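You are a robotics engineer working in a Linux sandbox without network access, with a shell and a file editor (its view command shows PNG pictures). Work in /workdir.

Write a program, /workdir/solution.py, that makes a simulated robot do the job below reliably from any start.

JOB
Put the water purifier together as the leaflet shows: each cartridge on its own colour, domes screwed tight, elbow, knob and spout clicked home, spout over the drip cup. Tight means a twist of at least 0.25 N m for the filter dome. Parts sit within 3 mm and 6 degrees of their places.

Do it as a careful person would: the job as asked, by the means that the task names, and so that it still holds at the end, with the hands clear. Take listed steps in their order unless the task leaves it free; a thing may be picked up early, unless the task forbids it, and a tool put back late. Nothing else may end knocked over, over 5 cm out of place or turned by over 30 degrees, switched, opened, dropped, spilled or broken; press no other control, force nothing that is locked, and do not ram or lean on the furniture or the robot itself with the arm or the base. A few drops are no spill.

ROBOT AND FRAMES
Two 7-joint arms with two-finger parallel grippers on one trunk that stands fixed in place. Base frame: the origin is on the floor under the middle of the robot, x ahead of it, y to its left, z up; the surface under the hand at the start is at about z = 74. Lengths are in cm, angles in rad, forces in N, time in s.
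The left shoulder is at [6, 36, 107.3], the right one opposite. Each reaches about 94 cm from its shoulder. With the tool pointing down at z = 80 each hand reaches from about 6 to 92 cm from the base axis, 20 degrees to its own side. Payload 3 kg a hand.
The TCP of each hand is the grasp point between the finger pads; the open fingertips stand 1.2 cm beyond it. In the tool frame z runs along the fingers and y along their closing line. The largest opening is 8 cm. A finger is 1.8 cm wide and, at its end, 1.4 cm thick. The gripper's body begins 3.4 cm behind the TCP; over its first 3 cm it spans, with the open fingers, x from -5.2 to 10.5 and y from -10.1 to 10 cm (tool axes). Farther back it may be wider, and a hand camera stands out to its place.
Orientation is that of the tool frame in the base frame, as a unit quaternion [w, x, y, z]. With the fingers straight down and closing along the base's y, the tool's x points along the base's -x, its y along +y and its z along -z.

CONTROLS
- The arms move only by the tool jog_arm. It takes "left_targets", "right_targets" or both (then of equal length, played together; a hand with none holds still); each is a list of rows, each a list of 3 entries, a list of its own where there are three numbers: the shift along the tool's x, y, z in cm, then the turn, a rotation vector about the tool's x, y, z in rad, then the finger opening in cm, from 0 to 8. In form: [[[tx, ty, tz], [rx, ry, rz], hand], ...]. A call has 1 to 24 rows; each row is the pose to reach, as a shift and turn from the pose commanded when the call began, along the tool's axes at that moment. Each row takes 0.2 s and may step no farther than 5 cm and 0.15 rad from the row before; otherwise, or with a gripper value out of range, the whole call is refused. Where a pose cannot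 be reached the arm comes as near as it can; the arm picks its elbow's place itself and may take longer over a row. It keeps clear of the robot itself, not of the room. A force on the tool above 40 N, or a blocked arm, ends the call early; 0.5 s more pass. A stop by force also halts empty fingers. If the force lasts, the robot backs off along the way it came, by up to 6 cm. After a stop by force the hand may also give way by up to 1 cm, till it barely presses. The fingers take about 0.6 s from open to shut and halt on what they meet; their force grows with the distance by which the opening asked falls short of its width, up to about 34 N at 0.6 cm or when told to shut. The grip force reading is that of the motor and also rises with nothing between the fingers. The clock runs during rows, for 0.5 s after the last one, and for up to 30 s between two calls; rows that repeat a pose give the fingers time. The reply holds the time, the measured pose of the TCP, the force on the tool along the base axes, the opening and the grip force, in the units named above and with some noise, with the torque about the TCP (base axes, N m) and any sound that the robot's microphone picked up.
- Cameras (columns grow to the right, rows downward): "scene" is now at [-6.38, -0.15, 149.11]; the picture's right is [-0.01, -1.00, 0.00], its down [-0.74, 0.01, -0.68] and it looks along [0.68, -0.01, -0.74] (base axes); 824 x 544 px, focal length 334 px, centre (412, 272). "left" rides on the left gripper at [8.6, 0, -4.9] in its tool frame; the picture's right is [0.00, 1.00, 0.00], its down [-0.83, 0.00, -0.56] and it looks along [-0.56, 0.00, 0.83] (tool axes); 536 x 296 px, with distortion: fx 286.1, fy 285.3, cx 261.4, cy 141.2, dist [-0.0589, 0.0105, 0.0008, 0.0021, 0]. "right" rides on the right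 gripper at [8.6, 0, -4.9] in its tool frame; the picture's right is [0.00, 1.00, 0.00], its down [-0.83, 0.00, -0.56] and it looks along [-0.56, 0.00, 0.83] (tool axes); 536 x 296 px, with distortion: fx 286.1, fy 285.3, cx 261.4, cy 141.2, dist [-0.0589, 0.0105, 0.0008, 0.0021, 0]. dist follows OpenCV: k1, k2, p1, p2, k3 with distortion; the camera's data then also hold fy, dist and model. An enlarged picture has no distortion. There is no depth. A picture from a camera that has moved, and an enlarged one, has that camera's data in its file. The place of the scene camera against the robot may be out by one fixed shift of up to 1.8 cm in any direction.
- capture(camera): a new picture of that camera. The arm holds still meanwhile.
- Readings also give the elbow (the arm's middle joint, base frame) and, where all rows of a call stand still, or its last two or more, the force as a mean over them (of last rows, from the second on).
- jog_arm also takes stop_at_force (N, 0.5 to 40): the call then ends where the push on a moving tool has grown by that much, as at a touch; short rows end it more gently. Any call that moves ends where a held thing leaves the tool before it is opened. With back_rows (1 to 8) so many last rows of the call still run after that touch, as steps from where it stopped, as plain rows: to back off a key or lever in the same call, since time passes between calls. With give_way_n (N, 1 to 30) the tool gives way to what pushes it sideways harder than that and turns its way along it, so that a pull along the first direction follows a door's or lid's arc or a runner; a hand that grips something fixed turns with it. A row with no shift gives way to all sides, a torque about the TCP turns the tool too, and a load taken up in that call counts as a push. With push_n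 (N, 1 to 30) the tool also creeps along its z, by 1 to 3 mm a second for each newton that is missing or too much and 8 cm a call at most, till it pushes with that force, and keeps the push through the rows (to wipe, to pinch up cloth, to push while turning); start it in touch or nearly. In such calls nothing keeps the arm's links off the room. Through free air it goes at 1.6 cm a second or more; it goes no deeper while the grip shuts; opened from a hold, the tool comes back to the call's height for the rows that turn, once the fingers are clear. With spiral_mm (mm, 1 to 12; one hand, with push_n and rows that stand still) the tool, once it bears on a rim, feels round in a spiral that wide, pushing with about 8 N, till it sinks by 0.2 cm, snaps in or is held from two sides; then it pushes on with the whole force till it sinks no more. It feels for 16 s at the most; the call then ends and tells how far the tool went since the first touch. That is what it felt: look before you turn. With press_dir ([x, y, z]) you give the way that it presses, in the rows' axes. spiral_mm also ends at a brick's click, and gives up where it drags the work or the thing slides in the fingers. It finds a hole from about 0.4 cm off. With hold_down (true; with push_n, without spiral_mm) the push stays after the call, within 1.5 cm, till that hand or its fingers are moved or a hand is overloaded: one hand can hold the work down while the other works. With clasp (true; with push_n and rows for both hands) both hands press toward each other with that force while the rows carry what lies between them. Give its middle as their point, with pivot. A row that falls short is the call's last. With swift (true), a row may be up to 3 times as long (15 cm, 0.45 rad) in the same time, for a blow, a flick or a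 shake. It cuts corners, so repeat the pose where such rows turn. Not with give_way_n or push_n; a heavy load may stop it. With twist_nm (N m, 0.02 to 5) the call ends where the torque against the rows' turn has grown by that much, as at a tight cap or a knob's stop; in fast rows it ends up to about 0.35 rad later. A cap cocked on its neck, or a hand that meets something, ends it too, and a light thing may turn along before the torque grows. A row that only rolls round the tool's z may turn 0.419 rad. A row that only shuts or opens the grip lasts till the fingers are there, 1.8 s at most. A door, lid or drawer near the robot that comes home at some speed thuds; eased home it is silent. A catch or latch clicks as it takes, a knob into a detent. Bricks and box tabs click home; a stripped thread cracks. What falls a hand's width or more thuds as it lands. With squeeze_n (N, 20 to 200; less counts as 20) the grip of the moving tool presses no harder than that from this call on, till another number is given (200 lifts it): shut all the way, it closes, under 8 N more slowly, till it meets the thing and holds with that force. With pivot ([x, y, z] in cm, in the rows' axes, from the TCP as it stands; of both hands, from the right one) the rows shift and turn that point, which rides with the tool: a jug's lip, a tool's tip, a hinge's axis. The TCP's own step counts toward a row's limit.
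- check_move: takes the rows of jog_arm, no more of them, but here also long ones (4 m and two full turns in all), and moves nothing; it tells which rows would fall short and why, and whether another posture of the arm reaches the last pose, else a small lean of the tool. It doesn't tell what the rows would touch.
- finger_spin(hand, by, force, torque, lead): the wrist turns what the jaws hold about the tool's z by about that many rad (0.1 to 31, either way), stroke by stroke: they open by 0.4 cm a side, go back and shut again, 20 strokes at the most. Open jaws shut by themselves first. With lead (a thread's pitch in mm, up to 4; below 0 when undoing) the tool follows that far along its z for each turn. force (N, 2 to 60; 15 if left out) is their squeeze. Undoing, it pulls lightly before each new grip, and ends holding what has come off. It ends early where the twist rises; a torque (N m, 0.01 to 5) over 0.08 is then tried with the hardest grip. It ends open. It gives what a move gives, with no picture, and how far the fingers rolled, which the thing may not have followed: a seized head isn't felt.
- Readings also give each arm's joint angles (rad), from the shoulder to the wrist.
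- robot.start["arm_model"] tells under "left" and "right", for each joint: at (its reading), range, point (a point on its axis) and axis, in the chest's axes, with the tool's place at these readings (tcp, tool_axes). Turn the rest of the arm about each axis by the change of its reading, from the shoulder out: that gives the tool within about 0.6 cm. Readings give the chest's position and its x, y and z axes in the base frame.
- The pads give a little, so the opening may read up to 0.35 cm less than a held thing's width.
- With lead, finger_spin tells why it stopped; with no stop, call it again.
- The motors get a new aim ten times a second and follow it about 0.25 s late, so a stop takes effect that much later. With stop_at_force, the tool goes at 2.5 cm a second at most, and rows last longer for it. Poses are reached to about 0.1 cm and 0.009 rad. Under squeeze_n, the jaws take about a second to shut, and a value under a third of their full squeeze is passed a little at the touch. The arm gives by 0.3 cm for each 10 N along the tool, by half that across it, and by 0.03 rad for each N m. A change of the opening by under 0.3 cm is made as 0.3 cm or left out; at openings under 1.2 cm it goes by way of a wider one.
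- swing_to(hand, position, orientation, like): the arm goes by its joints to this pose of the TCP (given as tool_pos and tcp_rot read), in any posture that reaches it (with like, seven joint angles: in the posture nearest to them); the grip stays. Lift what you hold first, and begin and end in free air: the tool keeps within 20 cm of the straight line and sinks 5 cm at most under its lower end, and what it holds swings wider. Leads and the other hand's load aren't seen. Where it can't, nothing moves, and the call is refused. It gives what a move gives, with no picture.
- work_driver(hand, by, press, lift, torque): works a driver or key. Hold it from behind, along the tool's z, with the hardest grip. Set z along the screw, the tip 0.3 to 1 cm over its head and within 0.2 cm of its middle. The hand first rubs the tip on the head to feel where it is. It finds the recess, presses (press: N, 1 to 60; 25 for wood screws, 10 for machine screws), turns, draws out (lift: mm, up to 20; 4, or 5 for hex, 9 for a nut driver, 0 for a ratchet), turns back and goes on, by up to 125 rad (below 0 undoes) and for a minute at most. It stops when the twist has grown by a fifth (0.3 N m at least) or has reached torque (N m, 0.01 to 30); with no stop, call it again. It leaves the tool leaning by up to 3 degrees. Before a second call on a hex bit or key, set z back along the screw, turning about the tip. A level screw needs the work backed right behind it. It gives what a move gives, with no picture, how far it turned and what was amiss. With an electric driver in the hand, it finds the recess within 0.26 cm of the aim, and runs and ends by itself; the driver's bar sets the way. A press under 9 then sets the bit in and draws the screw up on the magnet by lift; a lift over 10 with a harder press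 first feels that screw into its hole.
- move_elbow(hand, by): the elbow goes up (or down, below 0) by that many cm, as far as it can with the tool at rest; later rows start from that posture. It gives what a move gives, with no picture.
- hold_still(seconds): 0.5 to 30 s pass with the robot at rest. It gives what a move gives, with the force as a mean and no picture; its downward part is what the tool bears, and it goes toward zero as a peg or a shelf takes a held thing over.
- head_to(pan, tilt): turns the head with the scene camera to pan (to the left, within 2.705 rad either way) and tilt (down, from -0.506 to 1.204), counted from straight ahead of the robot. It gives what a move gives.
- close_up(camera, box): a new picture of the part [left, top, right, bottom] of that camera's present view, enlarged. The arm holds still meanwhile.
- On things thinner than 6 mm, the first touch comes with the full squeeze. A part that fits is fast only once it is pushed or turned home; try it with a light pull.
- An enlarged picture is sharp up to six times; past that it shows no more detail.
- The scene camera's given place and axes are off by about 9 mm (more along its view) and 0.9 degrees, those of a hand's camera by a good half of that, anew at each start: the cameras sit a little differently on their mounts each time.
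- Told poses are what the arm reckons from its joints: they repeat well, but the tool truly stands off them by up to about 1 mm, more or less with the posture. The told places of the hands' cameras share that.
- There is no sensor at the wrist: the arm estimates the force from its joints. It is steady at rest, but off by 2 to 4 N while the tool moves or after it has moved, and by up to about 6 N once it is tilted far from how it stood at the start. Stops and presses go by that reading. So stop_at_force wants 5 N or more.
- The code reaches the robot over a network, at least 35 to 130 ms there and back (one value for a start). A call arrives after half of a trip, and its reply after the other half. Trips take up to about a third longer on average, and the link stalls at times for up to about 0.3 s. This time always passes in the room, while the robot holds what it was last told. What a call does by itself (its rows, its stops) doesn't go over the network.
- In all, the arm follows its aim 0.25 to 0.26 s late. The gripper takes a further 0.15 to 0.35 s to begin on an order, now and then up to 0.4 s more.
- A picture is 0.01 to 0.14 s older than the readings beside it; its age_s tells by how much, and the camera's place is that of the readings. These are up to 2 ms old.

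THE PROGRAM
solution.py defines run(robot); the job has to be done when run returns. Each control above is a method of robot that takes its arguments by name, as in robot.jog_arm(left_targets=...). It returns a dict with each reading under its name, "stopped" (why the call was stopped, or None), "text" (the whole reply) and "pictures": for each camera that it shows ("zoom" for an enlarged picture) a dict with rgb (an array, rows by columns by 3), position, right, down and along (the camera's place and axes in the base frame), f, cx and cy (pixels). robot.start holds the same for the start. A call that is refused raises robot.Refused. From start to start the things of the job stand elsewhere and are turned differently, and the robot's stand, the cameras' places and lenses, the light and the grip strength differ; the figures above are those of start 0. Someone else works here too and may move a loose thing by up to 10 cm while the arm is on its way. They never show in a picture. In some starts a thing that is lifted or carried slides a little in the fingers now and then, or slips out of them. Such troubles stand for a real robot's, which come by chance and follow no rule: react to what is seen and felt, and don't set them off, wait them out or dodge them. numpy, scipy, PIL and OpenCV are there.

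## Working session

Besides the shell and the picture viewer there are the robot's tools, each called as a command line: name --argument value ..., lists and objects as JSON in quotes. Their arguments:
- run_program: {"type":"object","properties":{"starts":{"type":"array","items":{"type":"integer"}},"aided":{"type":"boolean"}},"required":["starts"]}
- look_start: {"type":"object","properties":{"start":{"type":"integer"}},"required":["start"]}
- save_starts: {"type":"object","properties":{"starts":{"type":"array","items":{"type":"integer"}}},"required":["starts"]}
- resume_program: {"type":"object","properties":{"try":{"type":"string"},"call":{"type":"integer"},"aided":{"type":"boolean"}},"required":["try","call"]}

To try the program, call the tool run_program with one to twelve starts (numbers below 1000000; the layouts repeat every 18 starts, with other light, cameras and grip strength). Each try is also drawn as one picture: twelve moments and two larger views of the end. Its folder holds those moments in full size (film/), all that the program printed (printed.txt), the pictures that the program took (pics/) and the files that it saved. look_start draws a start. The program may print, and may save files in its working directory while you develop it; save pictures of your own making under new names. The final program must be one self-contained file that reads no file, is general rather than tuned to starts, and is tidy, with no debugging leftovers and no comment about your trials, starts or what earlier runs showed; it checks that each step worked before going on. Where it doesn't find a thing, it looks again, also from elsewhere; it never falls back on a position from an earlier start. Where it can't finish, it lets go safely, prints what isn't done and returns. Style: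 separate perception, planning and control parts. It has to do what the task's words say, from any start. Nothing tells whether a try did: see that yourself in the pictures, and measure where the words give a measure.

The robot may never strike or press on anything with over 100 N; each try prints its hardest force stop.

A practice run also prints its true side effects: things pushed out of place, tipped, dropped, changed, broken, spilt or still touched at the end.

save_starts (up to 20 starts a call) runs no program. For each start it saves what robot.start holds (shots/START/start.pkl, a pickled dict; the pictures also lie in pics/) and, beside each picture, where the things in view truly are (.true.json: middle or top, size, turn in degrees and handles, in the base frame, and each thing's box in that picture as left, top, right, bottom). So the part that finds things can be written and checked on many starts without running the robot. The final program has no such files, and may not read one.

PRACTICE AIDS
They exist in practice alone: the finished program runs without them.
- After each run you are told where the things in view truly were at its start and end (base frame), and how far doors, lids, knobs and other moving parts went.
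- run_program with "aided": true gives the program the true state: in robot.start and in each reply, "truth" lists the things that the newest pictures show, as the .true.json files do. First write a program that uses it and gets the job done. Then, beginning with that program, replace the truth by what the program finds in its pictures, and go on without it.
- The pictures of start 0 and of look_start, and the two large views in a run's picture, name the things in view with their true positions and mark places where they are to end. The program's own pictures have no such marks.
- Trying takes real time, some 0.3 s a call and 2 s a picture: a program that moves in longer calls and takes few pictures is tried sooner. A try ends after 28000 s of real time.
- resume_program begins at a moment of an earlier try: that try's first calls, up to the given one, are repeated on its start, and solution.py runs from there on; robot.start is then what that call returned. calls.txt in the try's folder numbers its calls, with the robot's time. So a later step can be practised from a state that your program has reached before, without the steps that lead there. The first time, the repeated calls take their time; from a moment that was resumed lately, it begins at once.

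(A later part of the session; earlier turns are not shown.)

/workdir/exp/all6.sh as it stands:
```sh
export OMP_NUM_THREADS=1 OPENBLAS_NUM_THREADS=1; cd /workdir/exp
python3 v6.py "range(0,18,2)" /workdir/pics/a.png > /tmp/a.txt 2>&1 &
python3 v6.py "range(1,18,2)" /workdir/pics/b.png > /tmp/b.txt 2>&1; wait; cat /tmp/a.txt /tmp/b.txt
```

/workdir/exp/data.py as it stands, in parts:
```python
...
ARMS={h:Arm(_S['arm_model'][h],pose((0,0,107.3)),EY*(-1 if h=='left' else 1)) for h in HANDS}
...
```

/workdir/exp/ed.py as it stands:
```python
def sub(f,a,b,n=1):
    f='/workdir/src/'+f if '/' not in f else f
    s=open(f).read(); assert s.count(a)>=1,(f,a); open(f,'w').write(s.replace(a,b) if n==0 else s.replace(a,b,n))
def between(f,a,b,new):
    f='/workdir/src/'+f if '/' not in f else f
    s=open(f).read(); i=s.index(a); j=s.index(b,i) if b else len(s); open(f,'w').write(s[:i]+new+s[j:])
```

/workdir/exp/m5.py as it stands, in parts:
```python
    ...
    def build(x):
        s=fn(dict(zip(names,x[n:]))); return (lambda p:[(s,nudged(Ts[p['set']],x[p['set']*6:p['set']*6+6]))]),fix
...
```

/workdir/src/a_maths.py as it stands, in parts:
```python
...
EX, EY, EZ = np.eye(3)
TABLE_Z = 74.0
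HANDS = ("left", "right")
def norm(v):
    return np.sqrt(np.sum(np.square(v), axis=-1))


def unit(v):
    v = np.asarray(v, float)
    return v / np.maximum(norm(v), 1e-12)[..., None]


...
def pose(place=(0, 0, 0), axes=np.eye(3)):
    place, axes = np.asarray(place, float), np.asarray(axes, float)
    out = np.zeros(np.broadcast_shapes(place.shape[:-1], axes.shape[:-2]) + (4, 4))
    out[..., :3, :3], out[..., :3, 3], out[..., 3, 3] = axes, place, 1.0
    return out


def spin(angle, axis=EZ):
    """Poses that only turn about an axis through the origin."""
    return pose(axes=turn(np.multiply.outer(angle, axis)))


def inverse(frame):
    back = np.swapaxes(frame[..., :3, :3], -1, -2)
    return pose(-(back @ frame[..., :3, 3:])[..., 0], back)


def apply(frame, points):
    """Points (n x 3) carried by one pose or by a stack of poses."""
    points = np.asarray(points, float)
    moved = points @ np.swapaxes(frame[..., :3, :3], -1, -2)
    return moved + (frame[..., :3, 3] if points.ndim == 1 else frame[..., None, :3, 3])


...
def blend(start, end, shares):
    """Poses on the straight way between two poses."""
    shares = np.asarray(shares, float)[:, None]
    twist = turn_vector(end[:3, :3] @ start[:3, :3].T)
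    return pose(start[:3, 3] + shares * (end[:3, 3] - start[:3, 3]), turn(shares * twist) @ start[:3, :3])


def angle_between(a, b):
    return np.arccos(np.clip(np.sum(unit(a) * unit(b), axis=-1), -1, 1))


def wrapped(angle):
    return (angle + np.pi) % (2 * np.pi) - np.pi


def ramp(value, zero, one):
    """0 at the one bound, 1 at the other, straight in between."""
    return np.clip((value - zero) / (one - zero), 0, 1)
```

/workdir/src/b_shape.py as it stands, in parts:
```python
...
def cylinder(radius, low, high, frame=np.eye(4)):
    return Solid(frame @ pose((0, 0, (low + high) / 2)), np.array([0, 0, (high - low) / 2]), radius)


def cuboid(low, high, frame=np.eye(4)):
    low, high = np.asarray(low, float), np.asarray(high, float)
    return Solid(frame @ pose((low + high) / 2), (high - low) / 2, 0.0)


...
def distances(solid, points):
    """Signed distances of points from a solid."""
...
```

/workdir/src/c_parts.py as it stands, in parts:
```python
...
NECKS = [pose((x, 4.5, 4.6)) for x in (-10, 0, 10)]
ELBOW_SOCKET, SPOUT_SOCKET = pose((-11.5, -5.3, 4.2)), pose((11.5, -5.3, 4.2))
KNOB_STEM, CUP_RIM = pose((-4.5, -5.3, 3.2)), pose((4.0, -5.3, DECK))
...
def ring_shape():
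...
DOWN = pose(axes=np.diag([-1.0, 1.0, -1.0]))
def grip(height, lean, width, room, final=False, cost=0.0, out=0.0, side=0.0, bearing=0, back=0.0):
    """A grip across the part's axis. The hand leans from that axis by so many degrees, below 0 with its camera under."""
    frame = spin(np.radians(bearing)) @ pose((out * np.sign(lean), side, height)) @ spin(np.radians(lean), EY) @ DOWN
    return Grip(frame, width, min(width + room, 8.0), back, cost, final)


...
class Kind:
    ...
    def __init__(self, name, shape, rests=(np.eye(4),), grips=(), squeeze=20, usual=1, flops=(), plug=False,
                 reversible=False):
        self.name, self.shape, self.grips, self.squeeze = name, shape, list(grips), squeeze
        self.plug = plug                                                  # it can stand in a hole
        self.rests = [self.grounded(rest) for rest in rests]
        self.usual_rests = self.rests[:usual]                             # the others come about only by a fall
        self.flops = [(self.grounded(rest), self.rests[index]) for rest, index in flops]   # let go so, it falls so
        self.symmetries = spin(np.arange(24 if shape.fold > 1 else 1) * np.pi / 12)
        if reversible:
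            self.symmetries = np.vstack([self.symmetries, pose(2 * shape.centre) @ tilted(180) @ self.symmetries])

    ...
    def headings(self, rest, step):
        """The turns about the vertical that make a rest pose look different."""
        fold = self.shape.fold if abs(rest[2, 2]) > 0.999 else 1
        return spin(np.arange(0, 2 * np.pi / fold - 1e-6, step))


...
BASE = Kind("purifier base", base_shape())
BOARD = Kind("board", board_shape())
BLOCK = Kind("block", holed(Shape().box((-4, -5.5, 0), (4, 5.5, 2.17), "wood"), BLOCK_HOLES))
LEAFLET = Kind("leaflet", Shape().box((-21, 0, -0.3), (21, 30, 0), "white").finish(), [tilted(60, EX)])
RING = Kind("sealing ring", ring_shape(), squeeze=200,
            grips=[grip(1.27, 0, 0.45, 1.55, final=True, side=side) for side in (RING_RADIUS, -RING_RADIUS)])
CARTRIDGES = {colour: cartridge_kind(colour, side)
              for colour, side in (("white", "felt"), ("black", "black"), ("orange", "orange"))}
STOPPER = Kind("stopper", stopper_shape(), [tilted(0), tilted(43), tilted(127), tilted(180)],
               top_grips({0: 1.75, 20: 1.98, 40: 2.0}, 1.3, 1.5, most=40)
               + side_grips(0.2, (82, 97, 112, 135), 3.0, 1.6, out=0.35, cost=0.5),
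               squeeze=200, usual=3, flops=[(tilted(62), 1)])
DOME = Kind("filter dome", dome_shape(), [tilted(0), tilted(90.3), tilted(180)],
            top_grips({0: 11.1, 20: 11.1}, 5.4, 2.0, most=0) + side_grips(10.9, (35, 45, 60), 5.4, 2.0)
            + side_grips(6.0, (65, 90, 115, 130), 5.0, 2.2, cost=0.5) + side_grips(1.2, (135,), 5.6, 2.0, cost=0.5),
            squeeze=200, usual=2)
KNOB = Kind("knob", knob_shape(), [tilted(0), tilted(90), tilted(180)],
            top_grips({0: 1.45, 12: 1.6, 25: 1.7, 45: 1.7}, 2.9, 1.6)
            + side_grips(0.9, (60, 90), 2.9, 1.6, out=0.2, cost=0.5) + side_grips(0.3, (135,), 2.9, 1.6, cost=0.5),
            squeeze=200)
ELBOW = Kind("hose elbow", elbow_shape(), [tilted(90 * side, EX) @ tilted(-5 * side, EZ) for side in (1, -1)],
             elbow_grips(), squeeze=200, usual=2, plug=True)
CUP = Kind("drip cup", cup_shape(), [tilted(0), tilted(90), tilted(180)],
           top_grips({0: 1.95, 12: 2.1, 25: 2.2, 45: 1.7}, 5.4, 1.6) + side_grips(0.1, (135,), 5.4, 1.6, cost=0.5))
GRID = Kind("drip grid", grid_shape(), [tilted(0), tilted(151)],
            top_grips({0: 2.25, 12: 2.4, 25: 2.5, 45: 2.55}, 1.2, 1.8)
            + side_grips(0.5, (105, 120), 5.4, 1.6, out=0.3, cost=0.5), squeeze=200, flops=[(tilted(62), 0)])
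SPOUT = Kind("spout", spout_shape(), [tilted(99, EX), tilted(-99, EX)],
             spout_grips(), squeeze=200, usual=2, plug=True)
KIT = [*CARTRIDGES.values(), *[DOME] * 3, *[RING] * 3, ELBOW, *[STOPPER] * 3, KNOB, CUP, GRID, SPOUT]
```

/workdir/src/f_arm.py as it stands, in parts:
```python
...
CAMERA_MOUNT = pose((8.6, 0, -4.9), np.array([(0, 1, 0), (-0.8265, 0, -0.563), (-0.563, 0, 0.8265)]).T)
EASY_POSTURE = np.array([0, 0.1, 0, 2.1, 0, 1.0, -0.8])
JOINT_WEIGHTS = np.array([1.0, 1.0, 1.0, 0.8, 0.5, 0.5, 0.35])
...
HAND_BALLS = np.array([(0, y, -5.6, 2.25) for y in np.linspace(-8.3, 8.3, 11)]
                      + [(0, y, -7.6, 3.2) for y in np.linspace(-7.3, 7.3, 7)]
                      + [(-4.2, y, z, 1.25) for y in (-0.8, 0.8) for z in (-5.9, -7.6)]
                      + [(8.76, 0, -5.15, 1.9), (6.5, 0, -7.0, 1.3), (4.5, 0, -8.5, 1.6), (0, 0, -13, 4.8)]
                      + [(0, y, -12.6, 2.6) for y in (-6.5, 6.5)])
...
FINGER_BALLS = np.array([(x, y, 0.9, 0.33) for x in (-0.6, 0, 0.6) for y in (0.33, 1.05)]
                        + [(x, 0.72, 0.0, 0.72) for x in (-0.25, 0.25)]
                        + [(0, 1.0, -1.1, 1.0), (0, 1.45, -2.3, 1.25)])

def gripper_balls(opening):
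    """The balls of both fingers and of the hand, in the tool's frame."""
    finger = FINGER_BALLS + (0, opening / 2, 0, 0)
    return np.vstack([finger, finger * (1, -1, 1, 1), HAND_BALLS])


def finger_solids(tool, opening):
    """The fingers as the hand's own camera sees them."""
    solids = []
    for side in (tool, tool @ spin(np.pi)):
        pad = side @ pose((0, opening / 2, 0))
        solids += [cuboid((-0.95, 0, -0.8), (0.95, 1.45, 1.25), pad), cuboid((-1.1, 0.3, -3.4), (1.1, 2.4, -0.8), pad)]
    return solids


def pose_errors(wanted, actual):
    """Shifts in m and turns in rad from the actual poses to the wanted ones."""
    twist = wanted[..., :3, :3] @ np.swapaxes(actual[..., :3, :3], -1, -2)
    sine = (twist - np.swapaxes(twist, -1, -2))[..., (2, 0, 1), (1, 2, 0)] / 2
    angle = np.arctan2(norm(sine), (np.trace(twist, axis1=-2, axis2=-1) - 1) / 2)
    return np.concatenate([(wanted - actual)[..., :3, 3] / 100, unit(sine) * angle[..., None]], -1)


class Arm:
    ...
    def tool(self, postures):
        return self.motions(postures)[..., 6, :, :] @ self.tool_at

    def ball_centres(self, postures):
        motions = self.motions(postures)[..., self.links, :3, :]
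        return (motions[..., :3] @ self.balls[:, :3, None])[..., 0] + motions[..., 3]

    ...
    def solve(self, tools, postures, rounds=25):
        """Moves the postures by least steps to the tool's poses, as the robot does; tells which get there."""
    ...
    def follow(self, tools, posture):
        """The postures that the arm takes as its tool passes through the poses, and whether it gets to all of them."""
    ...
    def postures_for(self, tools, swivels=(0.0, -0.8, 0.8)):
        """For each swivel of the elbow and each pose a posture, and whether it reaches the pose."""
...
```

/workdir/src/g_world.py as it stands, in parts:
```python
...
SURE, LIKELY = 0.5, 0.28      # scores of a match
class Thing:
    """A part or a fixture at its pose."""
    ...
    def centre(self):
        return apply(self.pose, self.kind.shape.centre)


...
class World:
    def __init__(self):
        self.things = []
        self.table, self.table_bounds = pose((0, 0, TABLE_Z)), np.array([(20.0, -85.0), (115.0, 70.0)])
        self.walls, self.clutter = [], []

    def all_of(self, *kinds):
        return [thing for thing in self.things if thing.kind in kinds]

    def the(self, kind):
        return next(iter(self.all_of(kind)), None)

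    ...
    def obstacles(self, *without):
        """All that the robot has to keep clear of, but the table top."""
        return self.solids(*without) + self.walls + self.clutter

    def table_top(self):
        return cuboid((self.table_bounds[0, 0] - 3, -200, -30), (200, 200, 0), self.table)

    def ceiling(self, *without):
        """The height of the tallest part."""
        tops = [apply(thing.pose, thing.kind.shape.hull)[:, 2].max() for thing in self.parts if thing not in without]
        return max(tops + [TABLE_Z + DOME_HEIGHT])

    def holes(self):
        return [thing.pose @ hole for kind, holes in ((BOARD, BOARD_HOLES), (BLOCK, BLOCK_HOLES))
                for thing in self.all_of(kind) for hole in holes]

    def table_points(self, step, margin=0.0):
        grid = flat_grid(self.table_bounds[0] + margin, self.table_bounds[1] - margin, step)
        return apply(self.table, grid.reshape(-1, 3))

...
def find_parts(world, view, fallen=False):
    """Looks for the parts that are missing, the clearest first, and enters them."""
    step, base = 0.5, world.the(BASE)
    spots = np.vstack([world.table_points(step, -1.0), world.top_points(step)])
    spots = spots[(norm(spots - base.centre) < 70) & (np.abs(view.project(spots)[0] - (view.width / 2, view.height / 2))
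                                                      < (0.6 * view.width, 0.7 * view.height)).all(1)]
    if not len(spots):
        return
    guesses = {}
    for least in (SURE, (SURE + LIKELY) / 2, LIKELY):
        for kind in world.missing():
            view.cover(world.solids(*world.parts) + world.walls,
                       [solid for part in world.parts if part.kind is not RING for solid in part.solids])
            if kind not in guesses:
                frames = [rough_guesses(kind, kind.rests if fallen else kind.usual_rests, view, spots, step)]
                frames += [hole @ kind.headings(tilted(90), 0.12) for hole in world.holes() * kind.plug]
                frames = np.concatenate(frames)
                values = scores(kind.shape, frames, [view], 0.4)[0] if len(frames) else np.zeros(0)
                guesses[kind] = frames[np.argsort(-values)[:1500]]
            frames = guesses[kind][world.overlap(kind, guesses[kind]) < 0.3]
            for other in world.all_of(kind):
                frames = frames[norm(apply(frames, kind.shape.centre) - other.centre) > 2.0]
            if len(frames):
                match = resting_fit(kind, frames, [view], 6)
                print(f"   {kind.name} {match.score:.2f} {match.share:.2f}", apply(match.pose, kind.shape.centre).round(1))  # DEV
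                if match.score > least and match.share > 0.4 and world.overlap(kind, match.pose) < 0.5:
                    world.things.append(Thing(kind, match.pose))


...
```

```bash
cd /workdir
python3 - <<'E'
import pickle
s=pickle.load(open('shots/0/start.pkl','rb'))
print({k:v for k,v in s.items() if k not in('pictures','arm_model','text','truth')}); print({k:v for k,v in s['pictures']['left'].items() if k!='rgb'})
E
cat > src/h_plan.py <<'E'
# ======================================================================================
# Planning: grips, regrips, viewpoints and ways through the air
# ======================================================================================

FAR = 6.0                  # a gap beyond which nothing matters
HEADROOM = 3.5             # kept over the tallest part, and from the walls, between two jobs
STEEPEST = np.radians(68)  # how far a hand may lean
PARKED = np.array([0.0, -0.75, 0.0, 2.3, 0.0, 1.6, 0.0])
MAST = cylinder(8.0, 0, 165, pose((-10, 0, 0)))
FINGERS = 2 * len(FINGER_BALLS)

# A visit of a hand to a part: the part's pose, the tool's pose, and the posture there.
Visit = namedtuple("Visit", "hand grip part tool posture cost")
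# A place for a part: its pose when it is let go, its pose after that, what it sits in, and how deep.
Berth = namedtuple("Berth", "release rest seat depth cost")
# What a hand holds, and that part's pose in the tool's frame.
Load = namedtuple("Load", "thing grip frame")


class Setback(Exception):
    """A step did not go as planned."""


def gaps(centres, radii, solids):
    """How far each ball is from the nearest of the solids."""
    nearest = np.full(centres.shape[:-1], FAR + np.max(radii))
    if nearest.size:
        flat = centres.reshape(-1, 3)
        low, high = flat.min(0), flat.max(0)
        for solid in solids:
            extent = np.abs(solid.frame[:3, :3]) @ solid.half + solid.radius + FAR / 2 + np.max(radii)
            if np.all(solid.frame[:3, 3] + extent > low) and np.all(solid.frame[:3, 3] - extent < high):
                nearest = np.minimum(nearest, distances(solid, centres))
    return np.minimum(nearest - radii, FAR)


def raised(frames, heights):
    return pose(np.multiply.outer(heights, EZ)) @ frames


def backed(tools, lengths):
    return tools @ pose(np.multiply.outer(-np.asarray(lengths), EZ))


def effort(postures, others):
    return norm((postures - others) * JOINT_WEIGHTS)


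def other_hand(hand):
    return HANDS[1 - HANDS.index(hand)]


def paced(frames, stride, twist=0.125):
    """Evenly spaced poses along a way, none farther from the one before than the stride and the twist."""
    errors = pose_errors(frames[1:], frames[:-1])
    marks = np.r_[0, np.cumsum(np.maximum(100 * norm(errors[:, :3]) / stride, norm(errors[:, 3:]) / twist) + 1e-6)]
    places = np.interp(np.linspace(0, marks[-1], int(marks[-1]) + 2)[1:], marks, np.arange(len(frames)))
    legs = np.minimum(places.astype(int), len(frames) - 2)
    return np.array([blend(frames[leg], frames[leg + 1], [place - leg])[0] for leg, place in zip(legs, places)])


class Planner:
    """Chooses where the hands go. It reads the world and the robot's state, and moves nothing."""

    def __init__(self, world, state):
        self.world, self.state, self.arms = world, state, state.arms
        self.failed = []           # poses of the tool at which a visit went wrong

    # ---- Clearance ----

    def swept_balls(self, hand):
        """The balls round the open gripper and what it holds, in the tool's frame."""
        load, balls = self.state.loads[hand], gripper_balls(8.0)
        if load is None:
            return np.vstack([balls, gripper_balls(0.0)[:FINGERS]])
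        hull = apply(load.frame, load.thing.kind.shape.hull)
        return np.vstack([gripper_balls(load.grip.width), np.column_stack([hull, np.zeros(len(hull))])])

    def held_things(self):
        return [load.thing for load in self.state.loads.values() if load]

    def robot_solids(self, hand, other_posture):
        return [MAST] + self.arms[other_hand(hand)].body(other_posture, 8.0)

    def arm_gap(self, hand, postures, obstacles, other_posture=PARKED):
        """The arm's least gap to the obstacles and to the rest of the robot, less what it must keep."""
        arm = self.arms[hand]
        centres, radii = arm.ball_centres(postures), arm.balls[:, 3] + np.where(arm.links < 5, 2.5, 1.2)
        moving, outer = arm.links > 0, arm.links > 2
        solids = obstacles + [self.world.table_top()] + self.robot_solids(hand, other_posture)
        return np.minimum(gaps(centres[..., moving, :], radii[moving], solids).min(-1),
                          gaps(centres[..., outer, :], radii[outer], arm.column).min(-1))

    def air_gap(self, hand, postures):
        """How much room the arm, its hand and its load have to spare above the parts."""
        world, balls, other = self.world, self.swept_balls(hand), self.state.posture(other_hand(hand))
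        fixed = world.tall_obstacles()
        centres = apply(self.arms[hand].tool(postures), balls[:, :3])
        solids = fixed + [world.slab(*self.held_things())] + self.robot_solids(hand, other) + self.arms[hand].column
        return np.minimum(gaps(centres, balls[:, 3], solids).min(-1) - 2.0,
                          self.arm_gap(hand, postures, fixed + [world.slab(*self.held_things())], other)) - world.doubt

    def aloft(self, tools, balls):
        """The tool's poses raised over the parts, and then drawn away from the walls."""
        lowest = (apply(tools, balls[..., :3])[..., 2] - balls[..., 3]).min(-1)
        above = raised(tools, np.maximum(self.world.ceiling(*self.held_things()) + HEADROOM - lowest, 0))
        wall_gap = gaps(apply(above, balls[..., :3]), balls[..., 3], self.world.tall_obstacles()).min(-1)
        away = np.multiply.outer(np.maximum(HEADROOM - wall_gap, 0), self.world.table[:3, :3] @ (-1, 1, 0))
        return above, pose(away) @ above

    def way_down(self, hand, visit):
        """The poses from the air down to a visit."""
        start = visit.tool if self.state.loads[hand] else backed(visit.tool, visit.grip.back)
        above, entry = self.aloft(start, self.swept_balls(hand))
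        return np.array([entry, above, start, visit.tool])

    def can_follow(self, hand, way, posture, *without):
        postures, arrives = self.arms[hand].follow(paced(way, 4.0), posture)
        return bool(arrives and self.arms[hand].freedom(postures).min() > 0.05
                    and self.arm_gap(hand, postures, self.world.obstacles(*without)).min() > -0.3)

    # ---- Visits ----

    def hand_costs(self, thing, parts, tools, grips):
        """What it costs that the open hand comes down to the tool's poses; endless where it would touch something."""
        kind, balls = thing.kind, gripper_balls(np.array([grip.opening for grip in grips]))
        starts = backed(tools, [grip.back for grip in grips])
        ways = np.concatenate([tools[None], raised(starts, np.array([[0.6], [2.0], [4.5], [8.0]]))])
        centres, radii = apply(ways, balls[..., :3]), balls[0, :, 3]
        gap = gaps(centres, radii, self.world.solids(thing) + self.world.clutter).min(0)
        wall_gap = gaps(centres[::4], radii, self.world.walls).min((0, 2)) - 0.3
        finger_gap, hand_gap = gap[:, :FINGERS].min(1) + kind.slack, np.minimum(gap[:, FINGERS:].min(1), wall_gap)
        own_gap = gaps(apply(inverse(parts) @ ways, balls[..., :3]), radii, kind.shape.solids).min((0, 2))
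        costs = 1.5 * ramp(finger_gap, 0.8, 0.1) + 1.5 * ramp(hand_gap, 2.5, 0.5)
        return np.where((finger_gap > 0.1) & (hand_gap > 0.5) & ((own_gap > 0.1) | (kind is RING)), costs, np.inf)

    def arm_costs(self, hand, thing, parts, tools, grips):
        """For each swivel and pose of the tool a posture and its cost, which is endless if it cannot be had."""
        arm, hull = self.arms[hand], thing.kind.shape.hull
        postures, arrives = arm.postures_for(tools)
        costs, good = np.full(arrives.shape, np.inf), np.nonzero(arrives & (arm.freedom(postures) > 0.08))
        if len(good[0]):
            tools, parts = tools[good[1]], parts[good[1]]
            lift = np.maximum(self.world.ceiling(thing) + HEADROOM - apply(parts, hull)[..., 2].min(1), 0)
            way, rises = arm.follow(raised(tools, np.outer([0, 0.33, 0.67, 1], lift)), postures[good])
            starts = backed(tools, np.array([grip.back for grip in grips])[good[1]])
            rises &= arm.solve(starts, postures[good], 5)[1]
            gap, freedom = self.arm_gap(hand, way[::3], self.world.obstacles(thing)).min(0), arm.freedom(way).min(0)
            jumpy = effort(way[1:], way[:-1]).max(0)
            cost = 0.35 * effort(way[0], EASY_POSTURE) + ramp(gap, 3, 0) + 1.5 * ramp(freedom, 0.4, 0.08) + jumpy
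            costs[good] = np.where(rises & (gap > 0) & (freedom > 0.08) & (jumpy < 0.6), cost, np.inf)
        return postures, costs

    def visits(self, thing, frames, grips, hands=HANDS, every=1):
        """For each pose of the part, the visits that can be made to it with the grips."""
        parts = frames[:, None] @ thing.kind.symmetries[::every]
        tools = parts[:, :, None] @ np.array([grip.frame for grip in grips])
        balls = gripper_balls(np.array([grip.opening for grip in grips]))
        floor_gap = (np.einsum("fsgk,gbk->fsgb", tools[..., 2, :3], balls[..., :3]) - balls[..., 3]
                     + tools[..., 2, 3:] - TABLE_Z)
        node, spun, which = np.nonzero((-tools[..., 2, 2] > np.cos(STEEPEST)) & (floor_gap[..., FINGERS:].min(-1) > 0.5)
                                       & (floor_gap.min(-1) + thing.kind.slack > 0.05))
        found = [[] for _ in frames]
        for start in range(0, len(node), 400):
            some = np.s_[start:start + 400]
            rows = [node[some], parts[node[some], spun[some]], tools[node[some], spun[some], which[some]], which[some]]
            costs = self.hand_costs(thing, rows[1], rows[2], [grips[index] for index in rows[3]])
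            nodes, poses, places, indices, costs = (row[np.isfinite(costs)] for row in (*rows, costs))
            costs = costs + 1.2 * (1 + places[:, 2, 2]) + 1.5 * np.abs(places[:, 2, 1])
            for failure in self.failed:
                costs += 2.0 * (norm(pose_errors(places, failure) * (30, 30, 30, 1, 1, 1)) < 0.7)
            for hand in hands if len(nodes) else ():
                postures, more = self.arm_costs(hand, thing, poses, places, [grips[index] for index in indices])
                for row in np.nonzero(np.isfinite(more.min(0)))[0]:
                    swivel, chosen = more[:, row].argmin(), grips[indices[row]]
                    found[nodes[row]].append(Visit(hand, chosen, poses[row], places[row], postures[swivel, row],
                                                   costs[row] + more[swivel, row] + chosen.cost))
        return found

    # ---- Where to put a part down on its way ----

    def free_spots(self, thing, count=4):
        """Roomy places on the table within easy reach, well apart from each other."""
        world, size = self.world, thing.kind.shape.size
        spots = world.table_points(2.0, 4 + min(size, 4))
        room = np.min([distances(solid, spots + EZ) for solid in world.obstacles(thing)], 0)
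        tall = np.min([distances(solid, spots + 7 * EZ) for solid in world.obstacles(thing)], 0)
        reach = np.min([norm(spots[:, :2] - arm.shoulder[:2]) for arm in self.arms.values()], 0)
        worth = (np.minimum(room, size + 4) + 0.5 * np.minimum(tall, 14) - 0.2 * np.maximum(np.abs(reach - 55) - 10, 0)
                 - 0.04 * norm(spots - thing.centre) - 0.06 * norm(spots - world.the(BASE).centre))
        worth[room < min(size, 3.0) + 1.5] = -np.inf
        chosen = []
        while len(chosen) < count and np.isfinite(worth.max()):
            chosen.append(spots[worth.argmax()])
            worth[norm(spots - chosen[-1]) < 14] = -np.inf
        return chosen

    def berths(self, thing, every_rest):
        """Places where the part can wait for a new grip: upright ones, or in every way that it can rest."""
        kind, world, berths = thing.kind, self.world, []
        rests = [(rest, rest) for rest in kind.rests if every_rest != (rest[2, 2] > 0.999)] + kind.flops * every_rest
        for rank, spot in enumerate(self.free_spots(thing)):
            for release, rest in rests:
                for frame in pose(spot) @ kind.headings(rest, np.pi / 4):
                    hull = apply(frame @ rest, kind.shape.hull)
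                    if gaps(hull, 0.0, world.obstacles(thing)).min() > 1.5:
                        berths.append(Berth(frame @ release, frame @ rest, None, 0.0, 0.15 * rank + 0.5 * every_rest))
        for holder, hole in world.holes() if kind.plug and not every_rest else ():
            if gaps(hole[:3, 3] + EZ, 0.0, world.solids(thing, holder)) > 2.6:
                for frame in hole @ spin(np.arange(18) * np.pi / 9):
                    if gaps(apply(frame, kind.shape.hull), 0.0, world.obstacles(thing, holder)).min() > 0.6:
                        berths.append(Berth(frame, frame, holder, 1.2, 0.5))
        return berths

    # ---- Transfers ----

    def cheapest(self, visits, grips):
        """The least cost of the visits, for each hand and grip."""
        table, index = np.full((len(HANDS), len(grips)), np.inf), {id(grip): at for at, grip in enumerate(grips)}
        for visit in visits:
            cell = HANDS.index(visit.hand), index[id(visit.grip)]
            table[cell] = min(table[cell], visit.cost)
        return table

    def best_pair(self, picks, places):
        """The pick that goes best with one of the places."""
        def total(pick):
            fitting = [place for place in places if place.hand == pick.hand and place.grip is pick.grip]
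            onward = min((place.cost + 0.3 * effort(place.posture, pick.posture) for place in fitting), default=np.inf)
            there = effort(pick.posture, self.state.posture(pick.hand))
            return pick.cost + onward + 0.25 * there + 0.5 * (pick.hand != self.state.busy_hand)
        return min(((total(pick), pick) for pick in picks), key=lambda pair: pair[0], default=(np.inf, None))

    def transfer(self, thing, goal, patience=2):
        """The next pick and berth on the cheapest way to the goal, with the cost of the whole way."""
        grips, extra = thing.kind.grips, 3.0
        picks = self.visits(thing, thing.pose[None], grips)[0]
        ends = self.visits(thing, goal.release[None], [grip for grip in grips if grip.final])[0]
        (cost, pick), berth = self.best_pair(picks, ends), goal
        berths, places, takes = [], [], []
        for every_rest in (False, True)[:patience]:
            if cost < 9 + 6 * every_rest or not picks or not ends:
                break
            more = self.berths(thing, every_rest)
            if not more:
                continue
            arriving = self.visits(thing, np.array([each.release for each in more]), grips, every=2)
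            berths, places = berths + more, places + arriving
            takes += [found if np.allclose(each.rest, each.release) else self.visits(thing, each.rest[None], grips, every=2)[0]
                      for each, found in zip(more, arriving)]
            put, take = (np.array([self.cheapest(found, grips) for found in each]) for each in (places, takes))
            put += np.array([each.cost + extra for each in berths])[:, None, None]
            onward = self.cheapest(ends, grips)
            for _ in range(3):
                to_go = (take + onward).min((1, 2))
                onward = np.minimum(onward, (put + to_go[:, None, None]).min(0))
            totals = (self.cheapest(picks, grips) + put).min((1, 2)) + to_go
            for index in np.argsort(totals)[:6]:
                first, visit = self.best_pair(picks, places[index])
                total = first + berths[index].cost + extra + to_go[index]
                if total < cost:
                    cost, pick, berth = total, visit, berths[index]
        return cost, pick, berth

    def placing(self, hand, berths):
        """The best visit by which the hand can leave its load at one of the berths, and that berth."""
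        load = self.state.loads[hand]
        found = self.visits(load.thing, np.array([berth.release for berth in berths]),
                            [load.grip._replace(frame=inverse(load.frame))], [hand])
        choices = [(visit.cost + berth.cost + 0.3 * effort(visit.posture, self.state.posture(hand)), visit, berth)
                   for berth, visits in zip(berths, found) for visit in visits]
        return min(choices, key=lambda choice: choice[0], default=(0, None, None))[1:]

    # ---- Viewpoints ----

    def viewpoint(self, hand, points, distance, earlier=(), then=None, seen_thing=None, apart=0.6):
        """A posture from which the hand's camera sees the points, from another side than the earlier views."""
        arm, world, target, now = self.arms[hand], self.world, points.mean(0), self.state.posture(hand)
        turns = (spin(np.arange(12) * np.pi / 6)[:, None] @ spin(np.radians([0, -20, 20, 40]), EY) @ DOWN).reshape(-1, 4, 4)
        turns = np.concatenate([turns, pose(axes=arm.tool(np.array([now, now if then is None else then]))[:, :3, :3])])
        offsets = [(0, 0, 1), (-0.45, 0, 1), (0.45, 0, 1), (0, -0.25, 1)][:4 if norm(points - target).max() < 8 else 1]
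        rays = ((turns @ CAMERA_MOUNT)[:, None, :3, :3] @ unit(offsets)[..., None]).reshape(-1, 3)
        turns, balls = np.repeat(turns, len(offsets), 0), self.swept_balls(hand)
        tools = pose(target - apply(turns, CAMERA_MOUNT[:3, 3])) @ turns
        lowest = (apply(tools, balls[:, :3])[..., 2] - balls[:, 3]).min(1)
        far = np.maximum(distance, (world.ceiling() + HEADROOM + world.doubt - lowest) / np.maximum(-rays[:, 2], 0.3))
        tools, eyes = pose(-far[:, None] * rays) @ tools, target - far[:, None] * rays
        lines = points + np.linspace(0.04, 0.7, 16)[:, None, None, None] * (eyes[:, None] - points)
        hidden = (gaps(lines, 0.0, world.obstacles(seen_thing)).min(0) < -0.1).mean(1)
        costs = 4 * hidden + 0.06 * (far - distance) + 2 * np.abs(-rays[:, 2] - 0.86) + 5 * (-rays[:, 2] < 0.55)
        for view in earlier:
            costs += 4 * ramp(angle_between(rays, target - view.eye), apart, 0)
        postures, arrives = (np.concatenate([first[None], rest]) for first, rest in
                             zip(arm.solve(tools, np.tile(now, (len(tools), 1))), arm.postures_for(tools)))
        costs = costs + 0.5 * effort(postures, now) + 0.2 * effort(postures, EASY_POSTURE)
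        if then is not None:
            costs += 0.4 * effort(postures, then)
        costs[~arrives | (arm.freedom(postures) < 0.15)] = np.inf
        order = np.argsort(costs.ravel())[:np.isfinite(costs).sum()]
        candidates = postures.reshape(-1, 7)[order]
        clear = self.air_gap(hand, candidates) > 0.5 if len(order) else np.zeros(0, bool)
        return (costs.ravel()[order][clear][0], candidates[clear][0]) if clear.any() else (np.inf, None)

    # ---- Ways through the air ----

    def route(self, hand, goal):
        """Close-set postures that lead to the goal above the parts and clear of the walls."""
        arm, start = self.arms[hand], self.state.posture(hand)
        ends, middle = np.array([start, goal]), np.array([52, arm.shoulder[1] * 0.4, 0])
        need, best = min(0.0, self.air_gap(hand, ends).min() - 0.2), (-np.inf, None)
        tools, detours = arm.tool(ends), [[]]
        for up, inward in ((5, 0.1), (10, 0.3), (18, 0.6), (28, 1.0)):
            shifts = (middle - tools[:, :3, 3]) * (inward, inward, 0) + up * EZ
            eased = arm.follow(pose(np.multiply.outer([0.33, 0.67, 1], shifts)) @ tools, ends)[0][-1]
            detours += [[eased.mean(0)], list(eased)]
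        detours += [[eased[0], via, eased[1]] for via in (EASY_POSTURE - (0, 0.4, 0, 0, 0, 0, 0), PARKED)] + [[PARKED]]
        for detour in detours:
            corners = [start, *detour, goal]
            postures = np.vstack([start] + [np.linspace(a, b, int(np.abs(b - a).max() / 0.06) + 2)[1:]
                                            for a, b in zip(corners, corners[1:])])
            gap = self.air_gap(hand, postures).min()
            if gap >= need:
                return postures
            best = max(best, (gap, postures), key=lambda pair: pair[0])
        if best[0] < need - 1.0:
            raise Setback("no clear way through the air")
        return best[1]

    def glide(self, hand, route):
        """Poses that lead the tool along the route, straight if possible; None if the arm would not follow well."""
        arm = self.arms[hand]
        curved, need = arm.tool(route), min(0.0, self.air_gap(hand, route).min() - 0.2)
        straight = pose(np.linspace(curved[0, :3, 3], curved[-1, :3, 3], len(route)), curved[:, :3, :3])
        for way in (straight, curved):
            tools = paced(way, 4.0)
            postures, arrives = arm.follow(tools, route[0])
            steps = np.abs(np.diff(np.vstack([route[0], postures]), axis=0)).max()
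            if (arrives and steps < 0.3 and arm.freedom(postures).min() > min(0.05, arm.freedom(route[0]))
                    and np.abs(postures[-1] - route[-1]).max() < 0.9 and self.air_gap(hand, postures).min() >= need):
                return tools
        return None
E
cd exp; python3 - <<'E'
from ed import *
between('f_arm.py','def gripper_balls','def finger_solids','''def gripper_balls(opening):
    """The balls of both fingers and of the hand in the tool's frame, for one opening or for each of several."""
    finger = FINGER_BALLS + np.multiply.outer(opening, [(0, 0.5, 0, 0)])
    body = np.broadcast_to(HAND_BALLS, np.shape(opening) + HAND_BALLS.shape)
    return np.concatenate([finger, finger * (1, -1, 1, 1), body], -2)


''')
sub('c_parts.py','''                 reversible=False):''','''                 reversible=False, slack=0.0):''')
sub('c_parts.py','''        self.plug = plug ''','''        self.slack = slack                                                # how far the fingers may graze its support
        self.plug = plug ''')
sub('c_parts.py','ring_shape(), squeeze=200,','ring_shape(), squeeze=200, slack=0.6,')
sub('g_world.py','''        self.walls, self.clutter = [], []
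''','''        self.walls, self.clutter = [], []
        self.doubt = 3.0           # how far off all of this may be
''')
sub('g_world.py','''    def table_top(self):
        return cuboid((self.table_bounds[0, 0] - 3, -200, -30), (200, 200, 0), self.table)
''','''    def tall_obstacles(self):
        return self.walls + self.clutter + [solid for leaflet in self.all_of(LEAFLET) for solid in leaflet.solids]

    def table_top(self, height=0.0):
        return cuboid((self.table_bounds[0, 0] - 3, -200, -30), (200, 200, height), self.table)

    def slab(self, *without):
        """The table with the room that parts may take up on it."""
        return self.table_top(self.ceiling(*without) - TABLE_Z)
''')
sub('g_world.py','''        return [thing.pose @ hole for kind''','''        return [(thing, thing.pose @ hole) for kind''')
sub('g_world.py','for hole in world.holes() * kind.plug','for _, hole in world.holes() * kind.plug')
sub('a_maths.py','''def angle_between''','''def unspun(frame, like):
    """The pose turned about its own z so that it comes nearest to the other."""
    twist = inverse(like) @ frame
    return frame @ spin(-np.arctan2(twist[1, 0] - twist[0, 1], twist[0, 0] + twist[1, 1]))


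def angle_between''')
sub('a_maths.py','''def wrapped(angle):
    return (angle + np.pi) % (2 * np.pi) - np.pi


''','')
E
cat > p1.py <<'E'
"offline planner test on the surveyed worlds"
from data import *
KINDS={k.name:k for k in KIT+[BASE,BOARD,BLOCK,LEAFLET]}
class State:
    def __init__(s): s.arms=ARMS; s.loads={h:None for h in HANDS}; s.busy_hand='right'; s.q={h:PARKED.copy() for h in HANDS}
    def posture(s,h): return s.q[h]
def world_of(n):
    d=pickle.load(open(f'/workdir/exp/world{n}.pkl','rb')); W=World(); W.doubt=0
    W.things=[Thing(KINDS[k],T) for k,T in d['things']]; W.table=d['table']; W.table_bounds=d['bounds']; W.walls=[Solid(*s) for s in d['walls']]; W.clutter=[Solid(*s) for s in d['clutter']]
    return W
STEPS=[(RING,n,-1.8) for n in NECKS]+[(k,n,0) for k,n in zip(CARTRIDGES.values(),NECKS)]+[(STOPPER,n@pose((0,0,8.5)),0) for n in NECKS]+[(DOME,n,-1.3) for n in NECKS]+[(KNOB,KNOB_STEM,0),(ELBOW,ELBOW_SOCKET@spin(np.pi),0),(CUP,CUP_RIM,0),(GRID,CUP_RIM@pose((0,0,1.2)),0),(SPOUT,SPOUT_SOCKET@spin(np.pi),0)]
def lean(T): return int(np.degrees(np.arccos(np.clip(-T[2,2],-1,1))))
def test(n,only=None):
    W=world_of(n); S=State(); P=Planner(W,S); B=W.the(BASE).pose; out=[]; t0=time.time()
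    for kind,home,sink in STEPS:
        goal=Berth(B@home,B@home@pose((0,0,sink)),None,1,0); loose=[t for t in W.all_of(kind) if t.home is None]
        if not loose: out.append(kind.name[-6:]+':none'); continue
        t=loose[0]; s=kind.name[-6:]+':'
        if not only or kind.name in only:
            if len(loose)>1:
                pl=[P.transfer(x,goal,1) for x in loose]; t=loose[int(np.argmin([p[0] for p in pl]))]
            for k in range(5):
                c,pick,b=P.transfer(t,goal)
                if pick is None or not np.isfinite(c): s+='FAIL(picks %d ends %d at %s tilt %d)'%(len(P.visits(t,t.pose[None],kind.grips)[0]),len(P.visits(t,goal.release[None],[g for g in kind.grips if g.final])[0]),t.centre.round(),180-lean(t.pose)); break
                if k==0: s+='%.0f'%c
                s+='%s%d%s'%(pick.hand[0],lean(pick.tool),'' if b is goal else 'H' if b.seat else 'T'); S.q[pick.hand]=pick.posture; S.busy_hand=pick.hand
                if b is goal: break
                t.pose=b.rest
        t.pose=goal.rest; t.home=home
        if s[-1]!=':' and (only or 'FAIL' in s or 'T' in s or 'H' in s or c>6): out.append(s)
    print(n,'%.0fs'%(time.time()-t0),' '.join(out),flush=True)
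if __name__=='__main__':
    for n in eval(sys.argv[1]): test(n,sys.argv[2].split(',') if len(sys.argv)>2 else None)
E
export OMP_NUM_THREADS=1 OPENBLAS_NUM_THREADS=1; python3 p1.py "[2,4]"
```

```text
{'stopped': None, 'clock': 0.0, 'left_tool_pos': [54.38, 19.79, 104.83], 'left_tcp_rot': [0.0, 0.0, 1.0, 0.0], 'left_ft_force': [0.0, 0.0, 0.0], 'left_moment': [0.0, 0.0, 0.0], 'left_width': 8.0, 'left_gripper_force': 0.0, 'left_joint angles': [0.223, -0.086, 0.099, 2.232, 0.01, 0.995, 0.316], 'left_elbow': [11.09, 34.0, 139.49], 'right_tool_pos': [61.38, -31.78, 104.95], 'right_tcp_rot': [0.001, 0.0, 1.0, 0.0], 'right_ft_force': [0.0, 0.0, 0.0], 'right_moment': [0.0, 0.0, 0.0], 'right_width': 8.0, 'right_gripper_force': 0.0, 'right_joint angles': [0.058, 0.044, 0.017, 2.073, 0.0, 1.025, 0.077], 'right_elbow': [15.6, -35.29, 138.49], 'chest position': [-0.01, 0.01, 107.29], 'chest axes': [[1.0, 0.0002, 0.0], [-0.0002, 1.0, 0.0], [0.0, 0.0, 1.0]], 'head pan, tilt': [-0.016, 0.827]}
{'position': array([ 45.76,  19.81, 109.75]), 'right': array([-5.0e-04,  1.0e+00,  1.2e-03]), 'down': array([ 8.265e-01, -3.000e-04,  5.629e-01]), 'along': array([ 0.5629,  0.0012, -0.8265]), 'f': 286.1, 'cx': 261.4, 'cy': 141.2, 'fy': 285.3, 'dist': array([-0.0589,  0.0105,  0.0008,  0.0021,  0.    ]), 'model': 'radial', 'age_s': 0.043}
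2 9s r dome:8r30Tr0 r dome:11r47Tr0 r dome:12r0Tl45Tr0  elbow:FAIL(picks 0 ends 6 at [43.  6. 75.] tilt 90) p grid:8r45Tr12 spout:8l44Hr0
4 5s topper:FAIL(picks 0 ends 112 at [ 50. -32.  75.] tilt 128) r dome:FAIL(picks 0 ends 23 at [ 79. -47.  77.] tilt 91) r dome:FAIL(picks 0 ends 23 at [ 58. -60.  77.] tilt 91) r dome:13r0Tr30Tr0  elbow:FAIL(picks 0 ends 6 at [61.  4. 75.] tilt 90) p grid:FAIL(picks 0 ends 33 at [ 41. -58.  75.] tilt 1) spout:14l25Tl53Hr0
```

```bash
cd /workdir/exp; cat > p2.py <<'E'
"why no pick"
from p1 import *
def diag(P,t,frame=None,grips=None):
    W=P.world; k=t.kind; frame=t.pose if frame is None else frame
    for i,g in enumerate(grips or k.grips):
        parts=frame@k.symmetries; tools=parts@g.frame; b=gripper_balls(g.opening); ok=-tools[:,2,2]>np.cos(STEEPEST)
        if not ok.any(): continue
        parts,tools=parts[ok],tools[ok]; z=apply(tools,b[:,:3])[...,2]-b[:,3]-74; ff,fh=z[:,:FINGERS].min(1)+k.slack,z[:,FINGERS:].min(1)
        ways=np.concatenate([tools[None],raised(backed(tools,[g.back]*len(tools)),np.array([[.6],[2],[4.5],[8]]))]); c=apply(ways,b[:,:3])
        gp=gaps(c,b[:,3],W.solids(t)+W.clutter).min(0); wg=gaps(c,b[:,3],W.walls).min((0,2))-.3; og=gaps(apply(inverse(parts)@ways,b[:,:3]),b[:,3],k.shape.solids).min((0,2))
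        M=np.array([ff-.05,fh-.5,gp[:,:FINGERS].min(1)+k.slack-.1,gp[:,FINGERS:].min(1)-.5,wg-.5,og-.1+9*(k is RING)]); j=M.min(0).argmax(); s=''
        good=M.min(0)>0
        if good.any(): s=' arm '+str([round(float(P.arm_costs(h,t,parts[good],tools[good],[g]*good.sum())[1].min()),1) for h in HANDS])+' ik '+str([int(P.arms[h].postures_for(tools[good])[1].sum()) for h in HANDS])
        print('  g%d lean%d'%(i,lean(tools[j])),' '.join('%s %.1f'%(n,v) for n,v in zip(['floorF','floorH','fing','hand','wall','own'],M[:,j]) if v<0),s,end=' |')
    print()
if __name__=='__main__':
  for a in sys.argv[1:]:
    n,name=a.split(':'); W=world_of(int(n)); P=Planner(W,State())
    for t in W.things:
        if name in t.kind.name and not P.visits(t,t.pose[None],t.kind.grips)[0]: print(n,t.kind.name,t.centre.round(1),'wall %.1f'%distances(W.walls[0],t.centre)); diag(P,t)
E
export OMP_NUM_THREADS=1 OPENBLAS_NUM_THREADS=1; python3 p2.py 2:elbow 4:elbow 4:stopper 4:dome 4:grid
```

```text
2 hose elbow [43.2  6.3 75. ] wall 63.0
  g2 lean51 floorF -0.1  |  g3 lean44 floorF -0.1  |  g4 lean34 floorF -0.2  |  g6 lean5 floorF -0.1  |  g8 lean20 floorF -0.3  |  g10 lean24 floorF -0.2  |  g14 lean5 floorF -0.1  |  g16 lean26 floorF -0.3 hand -0.1  |
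4 hose elbow [61.2  3.5 75. ] wall 67.8
  g2 lean51 floorF -0.2 hand -0.9  |  g3 lean44 floorF -0.3 hand -0.5  |  g4 lean35 floorF -0.3  |  g6 lean6 floorF -0.3  |  g8 lean20 floorF -0.4  |  g10 lean25 floorF -0.3  |  g14 lean6 floorF -0.3  |  g16 lean26 floorF -0.4 hand -1.6  |
4 stopper [ 49.9 -32.5  75.3] wall 30.8
  g5 lean45 floorH -3.4 fing -1.1 hand -3.4  |  g6 lean45 fing -1.1 hand -1.8  |  g7 lean50 floorF -1.6 floorH -2.3 fing -0.3 hand -3.2 own -0.1  |  g8 lean33 floorF -0.5 fing -0.7 hand -0.8  |  g9 lean15 fing -0.6 hand -1.5  |  g10 lean20 floorF -0.5 fing -0.5  |  g11 lean13 floorF -0.4 fing -0.1  |  g12 lean13 floorF -0.4 fing -0.1  |
4 filter dome [ 58.1 -60.   76.8] wall 4.4
  g3 lean66 floorF -1.7 floorH -3.7 fing -0.9 hand -1.2 wall -4.9 own -0.9  |  g4 lean66 floorF -1.7 floorH -3.7 fing -0.9 hand -1.2 wall -4.5 own -0.9  |  g5 lean60 floorF -1.8 floorH -3.2 fing -1.0 hand -1.5 wall -3.9 own -0.9  |  g6 lean60 floorF -1.8 floorH -3.2 fing -1.0 hand -1.5 wall -3.8 own -0.9  |  g7 lean52 floorF -1.8 floorH -2.5 fing -1.5 hand -0.9 wall -2.9 own -1.0  |  g8 lean52 floorF -1.8 floorH -2.5 fing -1.5 hand -0.9 wall -2.9 own -1.0  |  g9 lean50 floorF -1.7 floorH -2.3 fing -1.4 hand -2.6 wall -1.4 own -1.0  |  g10 lean50 floorF -1.7 floorH -2.3 fing -1.4 hand -2.6 wall -1.4 own -1.0  |  g11 lean45 floorF -1.5 floorH -1.9 fing -0.4 hand -0.9 wall -0.6 own -0.8  |  g12 lean45 floorF -1.5 floorH -1.9 fing -0.4 hand -0.9 wall -0.6 own -0.8  |  g13 lean50 floorF -1.6 floorH -2.3 hand -0.1 wall -0.5 own -1.0  |  g14 lean38 floorF -0.9 hand -3.6 wall -2.4 own -0.2  |  g15 lean48 floorF -0.9 floorH -0.4 hand -0.3 wall -2.5 own -0.8  |  g16 lean48 floorF -0.9 floorH -1.0 hand -4.1 wall -2.5 own -0.8  |  g17 lean46 hand -3.5 wall -3.0  |  g18 lean51 floorF -0.9 floorH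 -1.7 hand -2.2 wall -1.3 own -0.0  |
4 filter dome [ 69.4 -58.5  76.8] wall 7.1
  g3 lean66 floorF -1.6 floorH -3.5 fing -0.0 wall -13.2 own -0.8  |  g4 lean66 floorF -1.6 floorH -3.5 fing -0.0 wall -13.2 own -0.8  |  g5 lean60 floorF -1.7 floorH -3.0 fing -0.0 hand -0.4 wall -11.6 own -0.9  |  g6 lean60 floorF -1.7 floorH -3.0 fing -0.0 hand -0.4 wall -11.6 own -0.9  |  g7 lean64 floorF -2.2 floorH -4.7 hand -1.7 wall -10.3 own -1.9  |  g8 lean64 floorF -2.2 floorH -4.7 hand -1.7 wall -8.5 own -1.9  |  g9 lean38 floorF -0.8 fing -1.5 hand -4.1 wall -5.4 own -0.2  |  g10 lean29 fing -1.4 hand -2.4 wall -3.5 own -0.5  |  g11 lean44 floorF -1.5 floorH -1.7 fing -0.9 hand -2.8 wall -3.7 own -0.8  |  g12 lean15   arm [inf, inf] ik [0, 3] |  g13 lean37 floorF -0.8 fing -0.7 hand -0.5 wall -0.7 own -0.4  |  g14 lean24 fing -0.2 hand -0.2 own -0.0  |  g15 lean39 own -0.8  |  g16 lean48 floorF -0.9 floorH -0.9 own -0.8  |  g17 lean46 hand -1.1  |  g18 lean44 floorH -2.0 hand -1.5  |
4 drip grid [ 41.  -58.   75.1] wall 4.4
  g0 lean0 wall -1.9  |  g1 lean12 wall -3.8  |  g2 lean12 wall -0.5  |  g3 lean25 wall -2.6  |  g4 lean25   arm [inf, inf] ik [0, 3] |  g5 lean45 wall -0.4  |  g6 lean45 floorH -2.4 hand -0.5 wall -1.4  |
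```

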